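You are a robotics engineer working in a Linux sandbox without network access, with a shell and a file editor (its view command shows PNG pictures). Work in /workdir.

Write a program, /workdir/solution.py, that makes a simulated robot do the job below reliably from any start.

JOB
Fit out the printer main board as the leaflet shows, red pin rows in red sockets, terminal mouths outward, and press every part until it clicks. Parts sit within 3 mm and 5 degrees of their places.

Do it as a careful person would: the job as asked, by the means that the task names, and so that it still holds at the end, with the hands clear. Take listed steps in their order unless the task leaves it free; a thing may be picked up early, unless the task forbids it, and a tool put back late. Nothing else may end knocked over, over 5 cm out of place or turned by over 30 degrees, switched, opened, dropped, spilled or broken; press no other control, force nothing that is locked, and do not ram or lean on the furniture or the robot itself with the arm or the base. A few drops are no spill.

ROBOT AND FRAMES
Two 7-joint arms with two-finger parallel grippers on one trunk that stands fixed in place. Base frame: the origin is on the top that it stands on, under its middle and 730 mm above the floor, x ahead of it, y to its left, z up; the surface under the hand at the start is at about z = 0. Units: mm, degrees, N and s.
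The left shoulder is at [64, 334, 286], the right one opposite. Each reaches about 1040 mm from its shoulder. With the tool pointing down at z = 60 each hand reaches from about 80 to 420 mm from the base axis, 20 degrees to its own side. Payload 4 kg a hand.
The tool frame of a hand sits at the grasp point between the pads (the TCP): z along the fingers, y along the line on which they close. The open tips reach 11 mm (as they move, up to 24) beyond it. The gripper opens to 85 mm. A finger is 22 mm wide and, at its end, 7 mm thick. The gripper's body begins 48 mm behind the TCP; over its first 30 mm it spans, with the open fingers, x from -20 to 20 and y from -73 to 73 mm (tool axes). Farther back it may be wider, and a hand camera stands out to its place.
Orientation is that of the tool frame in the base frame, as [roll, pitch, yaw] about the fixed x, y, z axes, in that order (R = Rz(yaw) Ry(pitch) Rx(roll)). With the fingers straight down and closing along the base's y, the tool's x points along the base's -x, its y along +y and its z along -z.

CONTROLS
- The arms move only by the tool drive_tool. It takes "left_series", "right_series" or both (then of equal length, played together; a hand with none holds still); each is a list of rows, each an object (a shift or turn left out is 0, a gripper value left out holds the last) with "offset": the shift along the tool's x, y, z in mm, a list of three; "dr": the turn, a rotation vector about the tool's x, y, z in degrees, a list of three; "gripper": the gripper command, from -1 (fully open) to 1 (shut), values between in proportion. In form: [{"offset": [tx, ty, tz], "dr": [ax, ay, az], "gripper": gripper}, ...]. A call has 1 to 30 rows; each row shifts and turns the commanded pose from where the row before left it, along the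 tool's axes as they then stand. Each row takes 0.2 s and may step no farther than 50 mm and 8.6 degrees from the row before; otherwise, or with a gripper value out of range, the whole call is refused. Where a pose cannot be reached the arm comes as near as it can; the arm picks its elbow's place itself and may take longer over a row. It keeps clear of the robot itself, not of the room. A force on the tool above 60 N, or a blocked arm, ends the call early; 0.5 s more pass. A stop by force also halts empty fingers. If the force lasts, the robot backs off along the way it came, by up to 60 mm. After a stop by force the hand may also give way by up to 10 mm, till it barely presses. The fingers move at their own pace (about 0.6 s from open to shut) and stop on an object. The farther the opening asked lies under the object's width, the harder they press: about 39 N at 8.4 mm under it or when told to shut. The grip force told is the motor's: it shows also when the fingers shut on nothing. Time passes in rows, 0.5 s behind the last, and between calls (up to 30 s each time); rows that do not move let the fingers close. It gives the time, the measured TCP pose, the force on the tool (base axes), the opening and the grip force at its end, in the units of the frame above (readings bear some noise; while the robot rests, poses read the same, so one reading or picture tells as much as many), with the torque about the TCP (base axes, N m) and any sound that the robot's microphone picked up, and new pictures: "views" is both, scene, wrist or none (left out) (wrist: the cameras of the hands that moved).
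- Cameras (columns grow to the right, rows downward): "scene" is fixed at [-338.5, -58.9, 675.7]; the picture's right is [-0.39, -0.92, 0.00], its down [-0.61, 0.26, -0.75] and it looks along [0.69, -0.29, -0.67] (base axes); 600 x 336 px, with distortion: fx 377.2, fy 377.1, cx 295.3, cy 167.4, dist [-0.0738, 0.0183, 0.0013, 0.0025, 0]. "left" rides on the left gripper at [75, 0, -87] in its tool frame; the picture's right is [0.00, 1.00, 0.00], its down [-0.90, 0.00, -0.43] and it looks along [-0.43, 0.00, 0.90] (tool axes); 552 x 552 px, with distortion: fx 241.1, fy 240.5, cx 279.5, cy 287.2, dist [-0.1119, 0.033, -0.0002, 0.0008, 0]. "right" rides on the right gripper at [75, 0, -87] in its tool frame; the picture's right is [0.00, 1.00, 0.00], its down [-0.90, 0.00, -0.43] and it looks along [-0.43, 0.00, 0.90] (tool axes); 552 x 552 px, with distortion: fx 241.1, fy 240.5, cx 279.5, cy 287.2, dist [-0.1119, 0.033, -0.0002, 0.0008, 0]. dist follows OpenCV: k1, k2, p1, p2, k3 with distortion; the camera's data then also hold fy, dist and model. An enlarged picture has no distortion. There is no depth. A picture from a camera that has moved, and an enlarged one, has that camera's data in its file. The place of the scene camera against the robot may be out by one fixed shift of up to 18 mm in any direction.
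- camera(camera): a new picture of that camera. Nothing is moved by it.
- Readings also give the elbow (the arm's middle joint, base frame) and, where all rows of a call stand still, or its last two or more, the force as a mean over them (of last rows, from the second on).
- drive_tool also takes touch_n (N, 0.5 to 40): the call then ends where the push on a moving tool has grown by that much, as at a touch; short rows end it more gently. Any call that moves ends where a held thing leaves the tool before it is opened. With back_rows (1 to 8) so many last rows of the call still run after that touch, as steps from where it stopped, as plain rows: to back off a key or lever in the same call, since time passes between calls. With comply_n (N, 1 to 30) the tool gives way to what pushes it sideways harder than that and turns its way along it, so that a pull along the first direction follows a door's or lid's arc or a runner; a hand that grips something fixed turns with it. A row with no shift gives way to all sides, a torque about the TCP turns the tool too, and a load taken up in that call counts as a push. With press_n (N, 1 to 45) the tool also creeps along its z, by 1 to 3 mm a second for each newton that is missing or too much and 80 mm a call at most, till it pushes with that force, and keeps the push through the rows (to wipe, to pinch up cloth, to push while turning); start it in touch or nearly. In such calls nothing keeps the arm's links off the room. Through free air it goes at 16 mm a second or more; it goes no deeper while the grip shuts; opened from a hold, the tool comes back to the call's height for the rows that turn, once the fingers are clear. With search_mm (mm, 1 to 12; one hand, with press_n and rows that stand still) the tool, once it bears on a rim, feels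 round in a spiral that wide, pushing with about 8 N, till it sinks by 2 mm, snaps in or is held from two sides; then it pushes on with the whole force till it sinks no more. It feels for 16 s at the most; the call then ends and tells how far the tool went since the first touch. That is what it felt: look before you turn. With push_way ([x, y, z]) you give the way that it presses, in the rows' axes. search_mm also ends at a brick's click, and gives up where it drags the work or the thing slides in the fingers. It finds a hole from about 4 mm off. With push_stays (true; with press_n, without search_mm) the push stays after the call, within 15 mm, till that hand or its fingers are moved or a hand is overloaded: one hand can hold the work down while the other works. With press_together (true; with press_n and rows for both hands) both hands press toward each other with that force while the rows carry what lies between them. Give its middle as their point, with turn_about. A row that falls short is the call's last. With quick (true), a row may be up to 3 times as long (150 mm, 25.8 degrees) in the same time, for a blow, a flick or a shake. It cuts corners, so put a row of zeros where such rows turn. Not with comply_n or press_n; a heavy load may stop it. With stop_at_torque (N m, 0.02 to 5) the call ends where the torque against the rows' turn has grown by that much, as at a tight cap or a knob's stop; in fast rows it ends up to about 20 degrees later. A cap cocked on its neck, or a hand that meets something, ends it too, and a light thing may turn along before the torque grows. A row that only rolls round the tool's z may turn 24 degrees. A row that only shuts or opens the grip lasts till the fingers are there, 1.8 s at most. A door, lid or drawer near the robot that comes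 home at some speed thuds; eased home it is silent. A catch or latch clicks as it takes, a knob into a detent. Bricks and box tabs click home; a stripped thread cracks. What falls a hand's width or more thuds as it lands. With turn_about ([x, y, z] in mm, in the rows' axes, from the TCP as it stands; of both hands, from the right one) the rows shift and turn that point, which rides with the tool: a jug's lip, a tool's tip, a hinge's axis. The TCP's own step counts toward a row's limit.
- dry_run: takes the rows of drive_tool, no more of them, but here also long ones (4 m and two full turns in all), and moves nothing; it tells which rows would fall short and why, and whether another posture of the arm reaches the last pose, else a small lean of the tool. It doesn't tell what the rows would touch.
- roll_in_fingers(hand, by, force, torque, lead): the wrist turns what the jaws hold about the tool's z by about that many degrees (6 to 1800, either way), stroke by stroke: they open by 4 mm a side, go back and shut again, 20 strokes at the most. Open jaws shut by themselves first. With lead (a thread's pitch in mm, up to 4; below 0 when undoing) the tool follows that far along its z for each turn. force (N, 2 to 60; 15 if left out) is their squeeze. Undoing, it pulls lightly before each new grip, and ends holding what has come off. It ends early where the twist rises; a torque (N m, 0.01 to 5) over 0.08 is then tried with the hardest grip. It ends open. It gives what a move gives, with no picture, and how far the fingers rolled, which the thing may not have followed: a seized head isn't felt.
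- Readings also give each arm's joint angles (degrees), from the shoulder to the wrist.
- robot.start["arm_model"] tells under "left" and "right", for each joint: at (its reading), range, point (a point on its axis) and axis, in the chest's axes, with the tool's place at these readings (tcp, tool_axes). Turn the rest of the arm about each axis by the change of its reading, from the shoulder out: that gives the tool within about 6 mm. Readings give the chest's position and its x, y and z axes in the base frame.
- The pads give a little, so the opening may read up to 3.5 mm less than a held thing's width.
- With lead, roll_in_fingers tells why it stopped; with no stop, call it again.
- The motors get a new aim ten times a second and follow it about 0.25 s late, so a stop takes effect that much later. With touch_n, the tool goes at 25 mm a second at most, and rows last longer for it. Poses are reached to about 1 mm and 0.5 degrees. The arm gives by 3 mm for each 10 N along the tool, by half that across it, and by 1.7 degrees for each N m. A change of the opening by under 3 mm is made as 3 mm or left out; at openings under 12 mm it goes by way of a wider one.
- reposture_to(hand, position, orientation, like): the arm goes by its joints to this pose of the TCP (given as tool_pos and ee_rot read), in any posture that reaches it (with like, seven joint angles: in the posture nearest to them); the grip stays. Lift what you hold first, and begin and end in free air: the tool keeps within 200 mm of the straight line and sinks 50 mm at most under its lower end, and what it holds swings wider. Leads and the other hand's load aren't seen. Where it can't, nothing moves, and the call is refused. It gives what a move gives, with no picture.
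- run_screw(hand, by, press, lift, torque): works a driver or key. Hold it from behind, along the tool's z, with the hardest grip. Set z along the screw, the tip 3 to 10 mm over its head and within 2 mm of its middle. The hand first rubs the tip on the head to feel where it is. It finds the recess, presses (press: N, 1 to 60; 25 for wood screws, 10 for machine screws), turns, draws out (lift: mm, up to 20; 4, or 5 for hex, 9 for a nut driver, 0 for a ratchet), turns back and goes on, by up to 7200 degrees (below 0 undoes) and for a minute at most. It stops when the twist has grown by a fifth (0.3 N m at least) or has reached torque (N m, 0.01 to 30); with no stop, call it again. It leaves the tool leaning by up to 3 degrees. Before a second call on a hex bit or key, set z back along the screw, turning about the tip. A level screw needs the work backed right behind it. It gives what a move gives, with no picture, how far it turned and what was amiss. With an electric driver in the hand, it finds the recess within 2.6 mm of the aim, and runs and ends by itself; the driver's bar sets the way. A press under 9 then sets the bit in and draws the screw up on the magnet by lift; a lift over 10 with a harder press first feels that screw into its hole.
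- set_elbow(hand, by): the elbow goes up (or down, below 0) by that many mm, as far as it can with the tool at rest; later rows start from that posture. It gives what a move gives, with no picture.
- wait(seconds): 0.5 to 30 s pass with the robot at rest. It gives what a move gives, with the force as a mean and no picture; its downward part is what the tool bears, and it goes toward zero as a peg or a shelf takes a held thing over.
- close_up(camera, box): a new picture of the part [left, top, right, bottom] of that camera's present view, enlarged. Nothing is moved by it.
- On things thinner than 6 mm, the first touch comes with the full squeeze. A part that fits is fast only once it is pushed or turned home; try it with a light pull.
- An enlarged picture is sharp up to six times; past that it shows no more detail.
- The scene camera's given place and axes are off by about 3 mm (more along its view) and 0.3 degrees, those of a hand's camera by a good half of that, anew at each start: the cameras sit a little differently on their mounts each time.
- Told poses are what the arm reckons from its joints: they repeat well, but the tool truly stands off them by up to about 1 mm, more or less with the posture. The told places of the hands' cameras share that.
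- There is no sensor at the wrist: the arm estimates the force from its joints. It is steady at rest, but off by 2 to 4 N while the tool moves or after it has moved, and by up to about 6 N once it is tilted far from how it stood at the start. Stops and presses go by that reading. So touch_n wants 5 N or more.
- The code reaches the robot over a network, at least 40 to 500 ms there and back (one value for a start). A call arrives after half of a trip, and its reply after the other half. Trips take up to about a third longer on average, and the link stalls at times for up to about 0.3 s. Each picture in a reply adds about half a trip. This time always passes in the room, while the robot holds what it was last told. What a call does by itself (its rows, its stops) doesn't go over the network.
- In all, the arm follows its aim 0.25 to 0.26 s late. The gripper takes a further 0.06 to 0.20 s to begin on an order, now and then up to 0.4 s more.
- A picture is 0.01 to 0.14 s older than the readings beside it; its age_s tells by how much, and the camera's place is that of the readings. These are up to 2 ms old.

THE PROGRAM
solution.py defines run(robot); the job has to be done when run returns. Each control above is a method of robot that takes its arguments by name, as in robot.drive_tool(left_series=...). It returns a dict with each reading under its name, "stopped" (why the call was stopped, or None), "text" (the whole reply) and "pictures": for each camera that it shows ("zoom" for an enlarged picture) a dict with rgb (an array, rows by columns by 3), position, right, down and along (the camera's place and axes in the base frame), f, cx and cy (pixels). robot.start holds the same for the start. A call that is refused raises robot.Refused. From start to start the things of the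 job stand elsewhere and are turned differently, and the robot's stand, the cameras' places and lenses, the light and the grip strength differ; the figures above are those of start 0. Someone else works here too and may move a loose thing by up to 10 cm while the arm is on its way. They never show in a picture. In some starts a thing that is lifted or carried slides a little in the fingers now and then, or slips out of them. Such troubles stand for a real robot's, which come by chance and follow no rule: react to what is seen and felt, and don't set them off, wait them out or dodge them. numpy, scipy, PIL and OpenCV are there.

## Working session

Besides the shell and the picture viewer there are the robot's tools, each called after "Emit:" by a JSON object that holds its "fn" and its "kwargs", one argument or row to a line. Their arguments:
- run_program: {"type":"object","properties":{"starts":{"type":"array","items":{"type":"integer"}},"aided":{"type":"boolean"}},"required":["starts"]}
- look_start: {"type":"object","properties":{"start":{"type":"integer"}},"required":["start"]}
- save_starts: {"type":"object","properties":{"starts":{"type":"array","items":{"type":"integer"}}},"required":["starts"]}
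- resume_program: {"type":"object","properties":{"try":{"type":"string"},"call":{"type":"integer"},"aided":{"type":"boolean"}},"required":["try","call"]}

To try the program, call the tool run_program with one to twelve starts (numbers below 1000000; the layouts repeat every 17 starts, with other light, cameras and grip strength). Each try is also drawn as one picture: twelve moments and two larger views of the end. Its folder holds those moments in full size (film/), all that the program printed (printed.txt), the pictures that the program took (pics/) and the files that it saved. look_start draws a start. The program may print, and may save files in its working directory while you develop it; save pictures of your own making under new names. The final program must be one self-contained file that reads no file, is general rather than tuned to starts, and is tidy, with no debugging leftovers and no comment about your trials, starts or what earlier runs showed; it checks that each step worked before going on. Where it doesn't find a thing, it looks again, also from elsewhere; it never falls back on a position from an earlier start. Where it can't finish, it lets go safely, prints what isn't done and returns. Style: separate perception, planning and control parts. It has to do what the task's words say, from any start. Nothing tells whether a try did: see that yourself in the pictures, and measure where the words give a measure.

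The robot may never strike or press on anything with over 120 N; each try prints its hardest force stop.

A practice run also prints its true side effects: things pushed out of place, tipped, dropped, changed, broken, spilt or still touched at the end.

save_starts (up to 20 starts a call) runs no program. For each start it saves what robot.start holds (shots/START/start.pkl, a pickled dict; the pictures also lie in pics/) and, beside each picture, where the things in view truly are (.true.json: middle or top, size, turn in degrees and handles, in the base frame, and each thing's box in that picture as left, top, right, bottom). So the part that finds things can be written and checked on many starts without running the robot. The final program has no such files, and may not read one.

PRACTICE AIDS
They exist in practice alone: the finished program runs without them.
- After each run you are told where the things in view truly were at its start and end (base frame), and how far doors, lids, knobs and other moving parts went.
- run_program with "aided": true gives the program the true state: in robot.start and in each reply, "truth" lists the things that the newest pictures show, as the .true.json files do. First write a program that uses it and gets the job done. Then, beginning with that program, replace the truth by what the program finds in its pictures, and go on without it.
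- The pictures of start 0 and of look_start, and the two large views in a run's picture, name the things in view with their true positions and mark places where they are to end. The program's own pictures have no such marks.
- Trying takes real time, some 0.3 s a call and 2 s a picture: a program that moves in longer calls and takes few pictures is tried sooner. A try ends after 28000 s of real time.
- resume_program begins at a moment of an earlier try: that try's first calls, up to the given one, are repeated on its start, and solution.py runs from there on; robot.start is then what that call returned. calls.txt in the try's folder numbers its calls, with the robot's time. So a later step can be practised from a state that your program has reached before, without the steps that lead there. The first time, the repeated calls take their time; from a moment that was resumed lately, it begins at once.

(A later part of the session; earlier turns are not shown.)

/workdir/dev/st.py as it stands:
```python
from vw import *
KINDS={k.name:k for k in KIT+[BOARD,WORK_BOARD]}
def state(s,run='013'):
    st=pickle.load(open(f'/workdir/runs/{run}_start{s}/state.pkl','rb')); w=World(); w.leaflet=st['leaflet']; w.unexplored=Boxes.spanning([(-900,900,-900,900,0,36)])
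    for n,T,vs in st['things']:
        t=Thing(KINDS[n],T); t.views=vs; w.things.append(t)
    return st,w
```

```bash
cd /workdir && cat src/65_crew.py src/70_scout.py src/47_sight.py; cat dev/go.py dev/kp.py
```

```text
# ======================================================================
# Control: the two arms together
# ======================================================================

class Crew:
    """One arm works at a time, while the other one waits out of the way."""

    def __init__(self, robot, world):
        self.link, self.world = Link(robot), world
        self.arms = {name: Arm(self.link, name) for name in HANDS}
        self.watch = None           # on the leaflet, once it has been found
        self.parked = {name: arm.reach.postures(PARKED[name], world.room)[0][0] for name, arm in self.arms.items()}

    def other(self, arm):
        return self.arms[HANDS[1 - HANDS.index(arm.name)]]

    def obstacles(self, arm, *without):
        """What an arm has to keep clear of once the other one is parked."""
        other = self.other(arm)
        return self.world.obstacles(*without) + other.reach.body(other.posture if self.is_parked(other) else self.parked[other.name])

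    def is_parked(self, arm):
        return np.abs(arm.posture - self.parked[arm.name]).max() < np.radians(8)

    def park(self, arm):
        if not self.is_parked(arm):
            self.move(arm, self.parked[arm.name])

    def rise(self, arm):
        """From its start, take a hand over the leaflet, away from the wall and up above the things on the bench."""
        x, y, z = arm.aim[:3, 3]
        share = 190 / max(BENCH[:3, 1] @ (x, y, 0), 190)
        for place in ((x, y, max(z, LEAFLET_CLEAR_AT)), (x * share, y * share, max(z, SURVEY_HEIGHT))):
            if np.linalg.norm(place - arm.aim[:3, 3]) > 1:
                arm.slide(frame(arm.aim[:3, :3], place), 30)

    def move(self, arm, posture):
        other = self.other(arm)
        obstacles = self.world.obstacles(arm.held) + self.world.unexplored + other.reach.body(other.posture)
        way = arm.reach.path(arm.posture, posture, obstacles, arm.body())
        if way is None:
            ends = arm.posture, self.parked[arm.name], posture
            legs = [arm.reach.path(a, b, obstacles, arm.body()) for a, b in zip(ends, ends[1:])]
            if not all(legs):
                raise Setback(f"no free way for the {arm.name} arm")
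            way = legs[0] + legs[1]
        for q in way:
            arm.swing(q)

    def travel(self, arm, posture):
        self.park(self.other(arm))
        self.move(arm, posture)

    def picture(self, arm, place, radius):
        """A picture of a place from where an arm stands."""
        view, other = arm.look(place, radius), self.other(arm)
        view.arms = view.fingers + (arm.reach.limbs(arm.posture) + other.reach.body(other.posture)).grown(10)
        return view

    def scene(self):
        view = View(undistorted(self.link.call("camera", camera="scene")["pictures"]["scene"]))
        view.arms = sum((arm.reach.body(arm.posture) for arm in self.arms.values()), Boxes())
        return view

    def mind_leaflet(self):
        if self.watch and self.watch.has_moved(self.scene()):
            self.world.leaflet = leaflet_boxes(self.watch.pose).grown(4)

    def look(self, place, radius, distance, earlier=(), arms=None, slant=25):
        """A picture of a place from a viewpoint that adds to the earlier ones."""
        options = []
        if not earlier:
            self.mind_leaflet()
        for arm in arms or self.arms.values():
            found = viewpoints(arm.reach, arm.posture, place, min(radius / 3, 12), distance,
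                               self.obstacles(arm), self.world.unexplored, arm.body(), earlier, slant)
            options += [(cost + 2 * (not self.is_parked(self.other(arm))), arm, q) for cost, q in found[:3]]
        for _, arm, posture in sorted(options, key=lambda option: option[0]):
            try:
                self.travel(arm, posture)
            except Setback:
                continue
            return self.picture(arm, place, radius)
        raise Setback("no viewpoint on the place")




# ======================================================================
# Control: looking for things
# ======================================================================

BENCH_PLACES = [on_bench(u, v, 15) for v, way in ((120, 1), (-110, -1)) for u in range(110, 700, 170)[::way]]


class Scout:
    """Takes the cameras round and keeps the world up to date."""

    def __init__(self, crew):
        self.crew, self.world = crew, crew.world
        self.astray = []            # things that are not where they were last seen

    def from_station(self, hand, station, targets, radius):
        arm = self.crew.arms[hand]
        T = frame(pointing_down(225), on_bench(*station, SURVEY_HEIGHT + 10))
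        postures, _ = arm.reach.postures(T, self.crew.obstacles(arm) + self.world.unexplored, arm.posture)
        if not len(postures):
            raise Setback("there is no posture for a view from above")
        self.crew.travel(arm, postures[0])
        return [self.crew.picture(arm, on_bench(*target), radius) for target in targets]

    def overview(self, aside):
        """Pictures of the whole bench from above, in which the leaflet and the work board are found."""
        views = self.from_station("right", aside + (540, -10), [(540, -40, 10), (330, -40, 10)], 220)
        pair = self.from_station("left", aside + (360, 100), [(380, 220, 100)], 290)
        scene = self.crew.scene()
        pair += self.from_station("left", aside + (250, 70), [(380, 220, 100)], 290)
        views += self.from_station("left", aside + (190, -10), [(150, -40, 10), (380, -40, 10)], 220)
        if not self.world.the(WORK_BOARD):
            leaflet, agreement = find_leaflet(pair)
            work_board, share = find_work_board(views)
            if agreement < 0.3 or share < 0.2:
                raise Setback("the leaflet or the work board does not show")
            self.crew.watch = LeafletWatch(along_foot(leaflet, views + pair), scene)
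            self.world.leaflet = leaflet_boxes(self.crew.watch.pose)
            self.world.things.append(Thing(WORK_BOARD, work_board))
        return views

    def leads(self, views, colour, closely=False):
        """Patches of a colour that nothing known accounts for; those on top of the large things count only if asked."""
        things = (self.world.lookalikes([colour, GREEN] if colour == LIME else [colour]) if closely
                  else self.world.solids(self.world.the(WORK_BOARD)))
        return [lead for view in views for lead in find_leads(view, cell_boxes() + self.world.leaflet + things.grown(3), colour)]

    def calibrate(self, arm, place):
        """Find the main board near a place, and from it how the arm's camera sits on its mount."""
        views, board, arm.mount_error = [], self.world.the(BOARD), np.eye(4)
        for distance, slant in ((220, 25), (260, 35), (190, 40), (220, 10), (200, 30), (240, 20)):
            views.append(self.crew.look(place, 95, distance, views, [arm], slant))
            if len(views) >= 4:
                error, fit = calibrate(views, (board or recognise(BOARD, views, place)).pose)
                if fit.support > 0.28:
                    arm.mount_error = error
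                    self.world.put(board or Thing(BOARD, fit.pose), self.world.settled(BOARD, fit.pose))
                    return
        raise Setback("the main board is not where it seemed to be")

    def begin(self, aside):
        """Get to know the bench and both cameras, and find the parts; the first views are taken aside by so much."""
        views = self.overview(np.array(aside))
        place = densest_place(self.leads(views, RED))
        if place is None:
            raise Setback("the main board does not show")
        self.world.unexplored = Boxes.spanning([(-900, 900, -900, 900, 0, 75)])
        self.calibrate(self.crew.arms["left"], place)
        self.world.unexplored = Boxes.spanning([(-900, 900, -900, 900, 0, LOOSE_THINGS_TOP)])
        self.calibrate(self.crew.arms["right"], self.world.the(BOARD).middle - 10 * Z)
        self.follow_leads(views)

    def examine(self, place, kinds, closely=False):
        """Look at a place from several sides, and note the part of one of these kinds that is there, if any."""
        views, large = [], BRIDGE in kinds
        others = (self.world.lookalikes([mark for kind in kinds for mark in kind.marks]) if closely
                  else self.world.solids(self.world.the(WORK_BOARD)))
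        while len(views) < 4:
            try:
                views.append(self.crew.look(place, 105 if large else 38, 220 if large else 165, views))
            except Setback:
                break
            if len(views) < 2:
                continue
            best = max((recognise(kind, views, place, others) for kind in kinds), key=lambda sighting: sighting.merit)
            if best.credible and (len(views) == 4 or best.clear and (best.sure or len(views) == 3)):
                self.world.put(Thing(best.kind, best.pose), self.world.settled(best.kind, best.pose))
                return True
            if best.match < 0.45 or best.support < 0.07 * len(views):
                break
            place = apply(best.pose, best.kind.shape.middle)
        return False

    def follow_leads(self, views, closely=False, in_vain=()):
        """Examine what shows in some views until no part is missing; gives the leads that came to nothing."""
        def kinds_for(lead):
            return [kind for kind in CUES[lead.colour]
                    if kind in self.world.missing() and (kind is BRIDGE) == (lead.colour == ORANGE and lead.area > 900)]

        in_vain, most = list(in_vain), len(in_vain) + 3 * len(views)
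        while self.world.missing() and len(in_vain) < most:
            tries = {colour: sum(old.colour == colour for old in in_vain) for colour in CUES if self.world.missing() & set(CUES[colour])}
            leads = (lead for colour in sorted(tries, key=tries.get)
                     for lead in sorted(self.leads(views, colour, closely), key=lambda lead: -lead.strength)
                     if kinds_for(lead) and all(old.colour != colour or np.linalg.norm(old.place - lead.place) > 12 for old in in_vain))
            lead = next(leads, None)
            if lead is None:
                break
            if not self.examine(lead.place, kinds_for(lead), closely):
                in_vain.append(lead)
        return in_vain

    def search(self, kind, places, slant):
        """Look over one place after another until no part of a kind is missing."""
        in_vain = []
        for place in places:
            if kind in self.world.missing():
                with contextlib.suppress(Setback):
                    in_vain = self.follow_leads([self.crew.look(place, 160, 280, slant=slant)], True, in_vain)

    def find_part(self, part):
        """Look for a part where it went astray, and around there."""
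        place = np.append(part.middle[:2], min(part.middle[2], 30))
        self.search(part.kind, [place], 10)
        if part.kind in self.world.missing():
            self.examine(place, [part.kind], True)
        self.search(part.kind, sorted(BENCH_PLACES, key=lambda other: np.linalg.norm(other - place))[:4], 15)

    def find_board(self):
        """Find the main board anew, with all that is fitted on it."""
        board, views = self.world.the(BOARD), []
        for distance in (300, 260, 230):
            views.append(self.crew.look(board.middle, 190, distance, views, slant=15))
        riders = sum((thing.solid for thing in self.world.things if thing.seat), Boxes()).at(inverse(board.pose))
        seen = find_shifted(BOARD, board.pose, views, riders)
        if not seen.as_expected:
            seen = recognise(BOARD, views, board.middle)
        if not seen.as_expected:
            raise Setback("the main board does not show", board)
        self.world.put(board, self.world.settled(BOARD, seen.pose))

    def note_astray(self, things):
        for thing in dict.fromkeys(things):
            if thing in self.world.loose():
                self.world.things.remove(thing)
            self.astray.append(thing)

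    def provide(self, kind):
        """Find again what has gone astray, and tell whether a loose part of a kind could be found."""
        while self.astray:
            thing = self.astray.pop(0)
            if thing not in self.world.things:
                self.find_part(thing)
            else:
                self.find_board()
        for slant in (10, 35):
            if not self.world.loose(kind):
                self.search(kind, BENCH_PLACES, slant)
        self.crew.mind_leaflet()
        return bool(self.world.loose(kind))
# ======================================================================
# Planning: where to look from
# ======================================================================

# the tool's lean, and the angle from the tool's axis at which the place is seen
STANCES = ((0, 0), (0, 15), (0, 30), (0, -14), (-15, 30), (20, -12), (-25, 20), (25, 25), (-35, 5), (40, 25))


def camera_toward(place, yaw, lean, angle, distance):
    """The tool pose whose camera sees a place from a distance."""
    R = pointing_down(yaw, lean)
    return frame(R, place - R @ (CAMERA_MOUNT[:3, 3] + distance * turn(Y, -angle) @ Z))


def in_sight(eye, place, spread, obstacles):
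    """The share of a patch around a place that the obstacles leave visible."""
    across = aligning(Z, eye - place)[:, :2].T * spread
    targets = place + np.vstack([np.zeros(3), across, -across])
    sight = targets - eye
    return np.mean(obstacles.entries(eye, unit(sight)).min(axis=1) > np.linalg.norm(sight, axis=1) - spread - 4)


def is_hidden(thing, tool, opening, obstacles):
    """Whether the fingers or other things hide most of a thing from the camera of a hand at a pose."""
    eye = apply(tool, CAMERA_MOUNT[:3, 3])
    return in_sight(eye, thing.middle, thing.kind.shape.radius / 3, obstacles + finger_boxes(opening).at(tool)) < 0.5


def viewpoints(reach, now, place, spread, distance, obstacles, unexplored, hand, earlier=(), slant=25):
    """Postures that look at a place with their costs, the best first; earlier views are to be complemented."""
    solid, found = obstacles + reach.base, []
    for (lean, angle), yaw in itertools.product(STANCES, range(15, 360, 30)):
        for farther in (0, 50, 120):
            T = camera_toward(place, yaw, lean, angle, distance + farther)
            if hand.at(T).clearances(solid + unexplored, 15).min() > 12:
                break
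        else:
            continue
        eye = apply(T, CAMERA_MOUNT[:3, 3])
        way = unit(eye - place)
        cost = farther / 40 + ((np.degrees(np.arccos(way[2])) - slant) / 20) ** 2
        cost += 12 * (1 - in_sight(eye, place, spread, solid + hand.at(T)))
        for view in earlier:
            parallax = np.degrees(np.arccos(np.clip(way @ unit(view.eye - place), -1, 1)))
            cost += (max(50 - parallax, 0) / 12) ** 2
        found.append((cost, T))
    options = []
    for cost, T in sorted(found, key=lambda option: option[0]):
        if options and cost > min(option[0] for option in options) + 1:
            break
        postures, costs = reach.postures(T, obstacles + unexplored, now)
        if len(postures):
            options.append((cost + costs[0], postures[0]))
    return sorted(options, key=lambda option: option[0])


"""dev runner: the real program with logging"""
import sys; sys.path.insert(0,'/workdir/dev')
from log import *
from t_plan import desc
import copy,traceback
def which(robot):
    for n in range(17):
        s=pickle.load(open(f'/workdir/shots/{n}/start.pkl','rb'))
        if np.allclose(s['left_tool_pos'],robot.start['left_tool_pos'],atol=0.3) and np.allclose(s['right_tool_pos'],robot.start['right_tool_pos'],atol=0.3): return n
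def slim(v):
    v=copy.copy(v); v.__dict__.pop('smooth',None); v.rgb=cv2.imencode('.jpg',v.rgb,[1,97])[1]; return v
def go(robot,plans={},go_on=True,limit=5400,fake={}):
    f=Fitter(robot); s=which(robot); c=f.crew; steps=STEPS
    if s in plans:
        w,c=restore(robot,s); f.world,f.crew=w,c; f.scout,f.handler=Scout(c),Handler(c); steps=[STEPS[i] for i in plans[s]]
        f.survey=lambda:[c.rise(a) for a in c.arms.values()]
    if s in fake:
        b=w.the(BOARD); b.pose=moved(b.pose@frame(turn(Z,fake[s][2])),(*fake[s][:2],0))
    tr=Trace(c); tr.limit=limit; tap=Tap(c.link); keep=open('keep.pkl','wb')
    def dump(*x): pickle.dump((tr.n,)+x,keep); keep.flush()
    track0,rec0,mis0,next0,fill0,init0=lib.track,lib.recognise,lib.misplacement,Planner.next_transfer,f.fill,Setback.__init__
    def track(kind,T,view,axes,sway,others,steps=None):
        r=track0(kind,T,view,axes,sway,others,steps); dump('track',kind.name,T,slim(view),axes,sway,others,r.pose,r.match,r.support)
        tr.say('track',kind.name,'m %.2f s %.2f'%(r.match,r.support),'' if r.as_expected else 'FAIL','step',pose6(inverse(T)@r.pose),tap.err(kind,r.pose)+' pre '+tap.err(kind,T)[4:]); return r
    def rec(kind,views,place,others=Boxes()):
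        r=rec0(kind,views,place,others); dump('rec',kind.name,place,[slim(v) for v in views],others,r.pose,r.match,r.support)
        tr.say('rec',kind.name,len(views),bench(place),'m %.2f s %.2f'%(r.match,r.support),r.clear,tap.err(kind,r.pose)); return r
    def mis(kind,T):
        r=mis0(kind,T)
        if r[0]<15 and abs(r[1])<30: tr.say('rel',pose6(T),'aside %.2f'%r[0])
        return r
    def nxt(p):
        t0=time.process_time(); t=next0(p); tr.say('PLAN',p.seat.kind.name,t and t.part.kind.name,t and desc(t),t and bench(t.part.middle),'%.0fs'%(time.process_time()-t0))
        dump('plan',STEPS.index(p.seat),[(x.kind.name,x.pose,x.seat and STEPS.index(x.seat)) for x in f.world.things],f.world.leaflet); return t
    hm0=LeafletWatch.has_moved
    def hm(W,v):
        T=W.pose; b=W.best(v,1,T,0,0)[1]; r=hm0(W,v); tr.say('LEAFLET MOVED' if r else 'leaflet','%.2f ref %.2f'%(b,np.mean(W.patterns[1]!=0)),*((bench(T[:3,3]),bench(W.pose[:3,3]),angle_between(T,W.pose)) if r else ())); return r
    LeafletWatch.has_moved=hm
    fs0=lib.find_shifted
    def fs(*a):
        r=fs0(*a); tr.say('SHIFTED m %.2f s %.2f'%(r.match,r.support),tap.err(BOARD,r.pose),'pre',tap.err(BOARD,a[1])); return r
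    lib.find_shifted=fs
    def init(e,m,*a): init0(e,m,*a); tr.say('SETBACK',m)
    lib.track,lib.recognise,lib.misplacement,Planner.next_transfer,Setback.__init__=track,rec,mis,nxt,init
    try:
        if f.survey():
            for seat in steps:
                if seat.carrier is BRIDGE and not f.is_filled(STEPS[-2]): break
                f.fill(seat); tr.say('SEAT',seat.kind.name,f.is_filled(seat))
                if not f.is_filled(seat) and not go_on: break
    except Exception: tr.say(traceback.format_exc()); print(traceback.format_exc()[-600:])
    finally: f.finish()
    print('layout',s,'calls',tr.n,'t %.0f cpu %.0f real %.0f'%(c.link.readings['t'],time.process_time(),time.time()-tr.t0))
from st import *
def keep(run,s):
    f=open(glob.glob(f'/workdir/runs/*{run}_start{s}/keep.pkl')[-1],'rb'); out=[]
    def fat(v): v.rgb=cv2.imdecode(v.rgb,1); return v
    while True:
        try: x=list(pickle.load(f))
        except (EOFError,pickle.UnpicklingError): return out
        if x[1]=='track': fat(x[4])
        if x[1]=='rec': [fat(v) for v in x[4]]
        out.append(x)
def planworld(x):
    w=World(); w.leaflet=x[4]; w.unexplored=Boxes.spanning([(-900,900,-900,900,0,36)])
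    for n,T,seat in [y for y in x[3] if y[0] in KINDS]:
        t=Thing(KINDS[n],T); t.seat=None if seat is None else STEPS[seat]; w.things.append(t)
    return w,STEPS[x[2]]
def tile(ims,cols,size=500):
    ims=[cv2.resize(i,(size,size),interpolation=cv2.INTER_AREA) for i in ims]; ims+=[np.zeros_like(ims[0])]*(-len(ims)%cols)
    cv2.imwrite('/workdir/dev/o.png',np.vstack([np.hstack(ims[i:i+cols]) for i in range(0,len(ims),cols)]))
def crop(im,v,p,r,zoom=2):
    c=v.project(p)*zoom; h=int(r*v.scale(p)*zoom); return cv2.getRectSubPix(im,(2*h,2*h),(float(c[0]),float(c[1])))
if __name__=='__main__':
    # kp.py run start n[:kindprefix] ... 
    K=keep(sys.argv[1],sys.argv[2]); ims=[]
    for a in sys.argv[3:]:
        n,_,k=a.partition(':'); raw=k.endswith('!'); k=k.rstrip('!')
        for x in K:
            if x[0]!=int(n) or x[1]=='plan' or not x[2].startswith(k): continue
            kind=KINDS[x[2]]; pose=x[-3]
            for v in [x[4]] if x[1]=='track' else x[4]:
                im=show(kind.shape,moved(pose,9999*Z*raw),v,3); im=crop(im,v,apply(pose,kind.shape.middle),min(kind.shape.radius*1.2+8,60),3)
                im=cv2.resize(im,(500,500),interpolation=cv2.INTER_AREA); cv2.putText(im,'%s %s'%(n,x[2]),(4,16),0,0.55,(255,255,0),2); ims.append(im)
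            break
    tile(ims,3 if len(ims)!=4 else 2)
```

```bash
cd /workdir/dev && export OMP_NUM_THREADS=1 && cat tr.py | head -40; python3 tr.py 024 50 | grep -n -i "orange" | head -50
```

```text
"""compact trace: tr.py run start [from to] [-a]"""
import sys,re,glob
a=[x for x in sys.argv[1:] if not x.startswith('-')]; f=glob.glob(f'/workdir/runs/*{a[0]}_start{a[1]}/trace.txt')[-1]
lo,hi=(int(a[2]),int(a[3])) if len(a)>2 else (0,99999); n=0; full='-a' in sys.argv; brief='-b' in sys.argv
for l in open(f):
    m=re.match(r'(\d+) t',l)
    if m: n=int(m[1])
    if not lo<=n<=hi or 'times; it has' in l or l.startswith("    {'stopped in"): continue
    l=re.sub(r' +',' ',l.rstrip()).replace('[ ','[').replace(' ]',']')
    if m:
        if not full or 'close_up' in l or ' camera ' in l: continue
        l=re.sub(r' r\d+ ',' ',l).replace('drive_too ','').replace('g[] ','').replace("{'touch_n': ",'T').replace('.0}','').replace('reposture','rp')
        l=re.sub(r'stopped in row (\d+) \(\w+ hand\): the force on the tool changed.*',r'TOUCH@\1',l)
    else:
        if '# leaflet' in l and '-l' not in sys.argv: continue
        if brief and not re.search('PLAN|SETBACK|SEAT|FAIL|heard|Error|MOVED|SHIFTED',l): continue
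        l=('%d'%n)+l.replace('# ','').replace('track ','').replace('stepper ','').replace('main ','').replace(', ',' ').replace('step ','')
    print(l[:200])
25:96 rec orange terminal 2 [539. 120. 16.] m 0.98 s 0.70 True err [0.1 0.57 1.05] tilt 132/132
183:545 PLAN orange terminal orange terminal t132 r w13 s128 5>-38 [588 12] c22.8 [543. 121. 13.] 3s
184:551 orange terminal m 1.00 s 0.67 [-0.08 -0.39 -0.33] [-0.2 -0.9 0.5] err [-0.43 0.65 1.1] tilt 133/132 pre [0.1 0.57 1.05] tilt 132/132
185:559 orange terminal m 1.00 s 0.74 [0.15 -0.13 0.24] [0.2 0.5 -0.1] err [-0.32 2.01 1.38] tilt 90/88 pre [-0.2 1.74 1.14] tilt 90/88
186:565 orange terminal m 0.99 s 0.69 [0.34 0.2 1.19] [0.4 -0.0 -0.1] err [-0.27 2.24 0.24] tilt 90/90 pre [-0.6 1.09 -0.09] tilt 90/90
188:566 PLAN orange terminal orange terminal t90 l w13 s45 45>-45 [422 22] c13.0 [582. 22. 19.] 1s
189:573 orange terminal m 0.99 s 0.88 [0.25 -0.3 -1.41] [-0.2 -0.2 0.5] err [-0.76 0.89 0.12] tilt 90/90 pre [-0.27 2.24 -0.09] tilt 90/90
193:583 orange terminal m 0.97 s 0.78 [1.07 -0.22 -0.32] [0.2 -5.7 0.0] err [-0.27 1.28 0.17] tilt 6/1 pre [-0.43 1.06 0.55] tilt 0/1
194:583 SETBACK there is no room to put the orange terminal as it is held
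197:593 SETBACK there is no room to put the orange terminal as it is held
200:605 rec orange terminal 2 [582. 21. 16.] m 0.98 s 0.83 True err [0.38 1.41 0.03] tilt 90/90
202:606 PLAN orange terminal orange terminal t90 l w13 s45 45>-45 [542 1] c12.8 [582. 22. 19.] 1s
203:612 orange terminal m 0.99 s 0.88 [-0.21 0.63 -0.11] [0.6 0.1 -0.3] err [-0.16 1.39 0.1] tilt 90/90 pre [0.38 1.41 -0.09] tilt 90/90
205:619 orange terminal m 0.99 s 0.73 [0.23 0.42 0.31] [0.6 -0.9 0.6] err [-0.69 1.3 1.17] tilt 1/0 pre [-0.99 1.42 0.87] tilt 0/0
206:625 orange terminal m 0.98 s 0.88 [1.06 -0.08 0.43] [0.1 0.3 0.0] err [-0.92 -0.04 -0.07] tilt 0/0 pre [-0.64 1.04 -0.5] tilt 0/0
208:626 PLAN orange terminal orange terminal t0 l w14 s23 -22>-15 board c5.9 [542. 1. 23.] 1s
209:629 orange terminal m 0.90 s 0.59 [-1.57 0.67 0.07] [1.1 -0.0 -0.8] err [-0.2 1.44 -0.43] tilt 1/0 pre [-0.92 -0.04 -0.5] tilt 0/0
213:638 orange terminal m 0.87 s 0.57 [-0.28 -0.19 0.13] [-1.9 0.4 -0.1] err [-0.97 0.16 0.06] tilt 9/8 pre [-1. 0.43 -0.04] tilt 7/8
217:652 orange terminal m 0.84 s 0.23 [0.44 -2.48 2.17] [-5.4 -0.5 0.1] err [0.01 1.17 1.1] tilt 8/7 pre [-0.69 -0.08 -1.1] tilt 3/7
229:662 orange terminal m 0.84 s 0.23 [-0.2 -0.91 1.07] [-1.3 -0.3 1.2] err [0.83 1.52 1.29] tilt 8/7 pre [0.29 1.29 0.15] tilt 6/7
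234:665 orange terminal m 0.86 s 0.46 [1.14 -0.21 1.02] [-0.5 -4.3 0.1] err [0.13 1.26 -0.24] tilt 9/7 pre [0.38 1. -1.24] tilt 7/7
254:683 orange terminal m 0.87 s 0.52 [-1.03 -0.23 0.06] [-0.6 3.2 -0.2] err [0.33 0.79 0.74] tilt 8/7 pre [-0.06 1.03 0.68] tilt 7/7
274:701 orange terminal m 0.86 s 0.51 [0.99 -0.24 0.87] [-0.6 -3.1 0.4] err [0.38 1.75 0.56] tilt 8/7 pre [0.66 1.43 -0.3] tilt 7/7
276:701 SEAT orange terminal True
```

```bash
cd /workdir/dev && export OMP_NUM_THREADS=1 && python3 kp.py 024 50 96 605 96:! 605:! && python3 tr.py 024 50 540 705 | cut -c1-170; grep -n "def err" -A22 log.py
```

```text
540 {'heard': 'snap'}
544 board m 0.86 s 0.46 [-0.48 0.35 0.17] [0.1 -0.2 0.2] err [-0.92 0.71 0.37] tilt 7/7 pre [-1.11 1.32 0.24] tilt 7/7
544 green terminal m 0.95 s 0.59 [-0.12 0.18 0.14] [0.3 0.3 0.2] err [-0.15 0.79 0.55] tilt 7/7 pre [-0.09 0.93 0.42] tilt 7/7
544 rel [-0.12 0.18 0.14] [0.3 0.3 0.2] aside 0.25
544 SEAT green terminal True
545 {'taken': ''}
545 PLAN orange terminal orange terminal t132 r w13 s128 5>-38 [588 12] c22.8 [543. 121. 13.] 3s
551 orange terminal m 1.00 s 0.67 [-0.08 -0.39 -0.33] [-0.2 -0.9 0.5] err [-0.43 0.65 1.1] tilt 133/132 pre [0.1 0.57 1.05] tilt 132/132
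559 orange terminal m 1.00 s 0.74 [0.15 -0.13 0.24] [0.2 0.5 -0.1] err [-0.32 2.01 1.38] tilt 90/88 pre [-0.2 1.74 1.14] tilt 90/88
565 orange terminal m 0.99 s 0.69 [0.34 0.2 1.19] [0.4 -0.0 -0.1] err [-0.27 2.24 0.24] tilt 90/90 pre [-0.6 1.09 -0.09] tilt 90/90
566 {'taken': ''}
566 PLAN orange terminal orange terminal t90 l w13 s45 45>-45 [422 22] c13.0 [582. 22. 19.] 1s
573 orange terminal m 0.99 s 0.88 [0.25 -0.3 -1.41] [-0.2 -0.2 0.5] err [-0.76 0.89 0.12] tilt 90/90 pre [-0.27 2.24 -0.09] tilt 90/90
577 REFUSED reposture_to left [81. 42. 0. 103. 94. 28. 54.] it found no way there; nothing moved
578 REFUSED reposture_to left [81. 42. 0. 103. 94. 28. 54.] it found no way there; nothing moved
578 REFUSED reposture_to left [74. 48. 1. 92. 100. 11. 18.] it found no way there; nothing moved
583 orange terminal m 0.97 s 0.78 [1.07 -0.22 -0.32] [0.2 -5.7 0.0] err [-0.27 1.28 0.17] tilt 6/1 pre [-0.43 1.06 0.55] tilt 0/1
583 SETBACK there is no room to put the orange terminal as it is held
585 REFUSED reposture_to left [50. 64. 0. 60. 122. -39. -89.] it found no way there; nothing moved
585 REFUSED reposture_to left [65. 53. -0. 81. 107. -5. -17.] it found no way there; nothing moved
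593 SETBACK there is no room to put the orange terminal as it is held
594 {'taken': ''}
597 {'taken': ''}
605 rec orange terminal 2 [582. 21. 16.] m 0.98 s 0.83 True err [0.38 1.41 0.03] tilt 90/90
606 {'taken': ''}
606 PLAN orange terminal orange terminal t90 l w13 s45 45>-45 [542 1] c12.8 [582. 22. 19.] 1s
612 orange terminal m 0.99 s 0.88 [-0.21 0.63 -0.11] [0.6 0.1 -0.3] err [-0.16 1.39 0.1] tilt 90/90 pre [0.38 1.41 -0.09] tilt 90/90
616 REFUSED reposture_to left [52. 59. 0. 71. 114. -35. 99.] it found no way there; nothing moved
619 orange terminal m 0.99 s 0.73 [0.23 0.42 0.31] [0.6 -0.9 0.6] err [-0.69 1.3 1.17] tilt 1/0 pre [-0.99 1.42 0.87] tilt 0/0
625 orange terminal m 0.98 s 0.88 [1.06 -0.08 0.43] [0.1 0.3 0.0] err [-0.92 -0.04 -0.07] tilt 0/0 pre [-0.64 1.04 -0.5] tilt 0/0
626 {'taken': ''}
626 PLAN orange terminal orange terminal t0 l w14 s23 -22>-15 board c5.9 [542. 1. 23.] 1s
629 orange terminal m 0.90 s 0.59 [-1.57 0.67 0.07] [1.1 -0.0 -0.8] err [-0.2 1.44 -0.43] tilt 1/0 pre [-0.92 -0.04 -0.5] tilt 0/0
633 REFUSED reposture_to left [76. 65. 10. 33. -2. 74. 31.] it found no way there; nothing moved
635 REFUSED reposture_to left [76. 60. 10. 51. -25. 64. -107.] it found no way there; nothing moved
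638 board m 0.75 s 0.47 [-0.42 -0.07 -0.06] [-0.3 0.1 -0.1] err [0.28 0.41 0.3] tilt 7/7 pre [0.08 0.71 0.37] tilt 7/7
638 orange terminal m 0.87 s 0.57 [-0.28 -0.19 0.13] [-1.9 0.4 -0.1] err [-0.97 0.16 0.06] tilt 9/8 pre [-1. 0.43 -0.04] tilt 7/8
650 {'stops so far': 1 'stopped in row 2 (left hand)': 'the arm was blocked; the commanded pose is now the measured one'}
651 {'stops so far': 1}
652 board m 0.60 s 0.52 [-0.3 -0.42 0.14] [0.1 0.1 -0.5] err [-0.24 0.56 0.5] tilt 7/7 pre [-0.72 0.41 0.3] tilt 7/7
652 orange terminal m 0.84 s 0.23 [0.44 -2.48 2.17] [-5.4 -0.5 0.1] err [0.01 1.17 1.1] tilt 8/7 pre [-0.69 -0.08 -1.1] tilt 3/7
652 rel [0.11 -0.59 0.24] [-1.2 0.6 0.6] aside 0.68
653 {'stops so far': 1}
654 {'stops so far': 1}
655 {'stops so far': 1}
656 {'stops so far': 1}
657 {'stops so far': 1}
658 {'stops so far': 1}
659 {'stops so far': 1}
660 {'stops so far': 2 'stopped in row 3 (left hand)': 'the arm was blocked; the commanded pose is now the measured one'}
661 {'stops so far': 2}
662 board m 0.59 s 0.49 [-1.49 2.13 0.09] [0.3 0.0 0.0] err [0.35 1.1 0.34] tilt 7/7 pre [0.76 3.56 0.5] tilt 7/7
662 orange terminal m 0.84 s 0.23 [-0.2 -0.91 1.07] [-1.3 -0.3 1.2] err [0.83 1.52 1.29] tilt 8/7 pre [0.29 1.29 0.15] tilt 6/7
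662 rel [-0.36 -0.68 1.77] [-0.4 1.5 1.7] aside 1.04
663 {'stops so far': 2}
664 {'stops so far': 2}
665 board m 0.67 s 0.48 [-0.01 0.3 0.11] [-0.1 -0.2 -0.1] err [0.15 0.78 0.41] tilt 7/7 pre [0.35 1.1 0.34] tilt 7/7
665 orange terminal m 0.86 s 0.46 [1.14 -0.21 1.02] [-0.5 -4.3 0.1] err [0.13 1.26 -0.24] tilt 9/7 pre [0.38 1. -1.24] tilt 7/7
665 rel [1.14 -0.21 1.02] [-0.5 -4.3 0.1] aside 1.19
666 {'stops so far': 2}
667 {'stops so far': 2}
668 {'stops so far': 2}
669 {'stops so far': 2}
670 {'stops so far': 2 'stopped in row 13 (left hand)': "the force on the tool changed by as much as was asked; the commanded pose now lies on the row's line as far along
671 {'stops so far': 2}
672 {'stops so far': 2}
673 {'stops so far': 2}
674 {'stops so far': 2}
675 {'stops so far': 2}
676 {'stops so far': 2}
677 {'stops so far': 2}
678 {'stops so far': 2}
679 {'stops so far': 3 'stopped in row 3 (left hand)': 'the arm was blocked; the commanded pose is now the measured one'}
680 {'stops so far': 3}
681 {'stops so far': 3}
682 {'stops so far': 3}
683 board m 0.67 s 0.46 [-0.46 0.87 0.03] [0.0 -0.0 0.1] err [-0.13 0.83 0.33] tilt 7/7 pre [0.15 1.78 0.41] tilt 7/7
683 orange terminal m 0.87 s 0.52 [-1.03 -0.23 0.06] [-0.6 3.2 -0.2] err [0.33 0.79 0.74] tilt 8/7 pre [-0.06 1.03 0.68] tilt 7/7
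683 rel [-1.03 -0.23 0.06] [-0.6 3.2 -0.2] aside 1.09
684 {'stops so far': 3}
685 {'stops so far': 3}
686 {'stops so far': 3}
687 {'stops so far': 3}
688 {'stops so far': 3 'stopped in row 13 (left hand)': "the force on the tool changed by as much as was asked; the commanded pose now lies on the row's line as far along
689 {'stops so far': 3}
690 {'stops so far': 3}
691 {'stops so far': 3}
692 {'stops so far': 3}
693 {'stops so far': 3}
694 {'stops so far': 3}
695 {'stops so far': 3}
696 {'stops so far': 3}
697 {'stops so far': 4 'stopped in row 3 (left hand)': 'the arm was blocked; the commanded pose is now the measured one'}
698 {'stops so far': 4}
699 {'stops so far': 4}
700 {'stops so far': 4}
701 board m 0.66 s 0.42 [-1.72 0.46 0.07] [0.0 -0.0 0.1] err [-0.25 1.27 0.34] tilt 7/7 pre [-1.13 2.83 0.33] tilt 7/7
701 orange terminal m 0.86 s 0.51 [0.99 -0.24 0.87] [-0.6 -3.1 0.4] err [0.38 1.75 0.56] tilt 8/7 pre [0.66 1.43 -0.3] tilt 7/7
701 rel [0.99 -0.24 0.87] [-0.6 -3.1 0.4] aside 1.09
701 SEAT orange terminal True
702 {'taken': ''}
702 PLAN fan bridge fan bridge t0 l w48 s8 -8>-2 [182 44] c15.0 [185. -70. 26.] 2s
703 {'stops so far': 4}
704 {'stops so far': 4}
705 {'stops so far': 4}
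16:    def err(s,kind,T):
17-        m=apply(T,kind.shape.middle); c=[t for t in s.truth if t['name']==NAMES[kind.name]]
18-        if not c: return 'no truth'
19-        t=min(c,key=lambda t:np.linalg.norm(m-t['centre']))
20-        return 'err %s tilt %.0f/%d'%(m-t['centre'],np.degrees(np.arccos(np.clip(T[2,2],-1,1))),t['tilt'])
21-def bench(p): return apply(inverse(BENCH),p).round()
22-class Trace:
23-    """writes every call to trace.txt"""
24-    def __init__(s,crew,name='trace.txt'):
25-        s.f=open(name,'w'); link=crew.link; call=link.call; s.n=0; s.crew=crew; s.t0=time.time(); s.texts=open('texts.txt','w')
26-        s.limit=1e9
27-        def call2(c,**k):
28-            if time.time()-s.t0>s.limit: s.limit=1e9; raise TimeoutError('real time limit')
29-            try: r=call(c,**k)
30-            except link.robot.Refused as e:
31-                s.say('REFUSED',c,k.get('hand'),np.round(k.get('like',[])),str(e)[:150]); raise
32-            s.n+=1
33-            h=k.get('hand') or k.get('camera') or ('left' if 'left_series' in k else 'right')
34-            if h=='scene': h='left'
35-            rows=k.get(h+'_series'); what=''
36-            if rows: what='%d rows %s g%s'%(len(rows),np.round(np.sum([x.get('offset',[0,0,0]) for x in rows],axis=0),2),[round(x['gripper'],2) for x in rows if 'gripper' in x])
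37-            opts={a:b for a,b in k.items() if a not in('left_series','right_series','hand','position','orientation','like','camera')}
38-            R=link.readings
```

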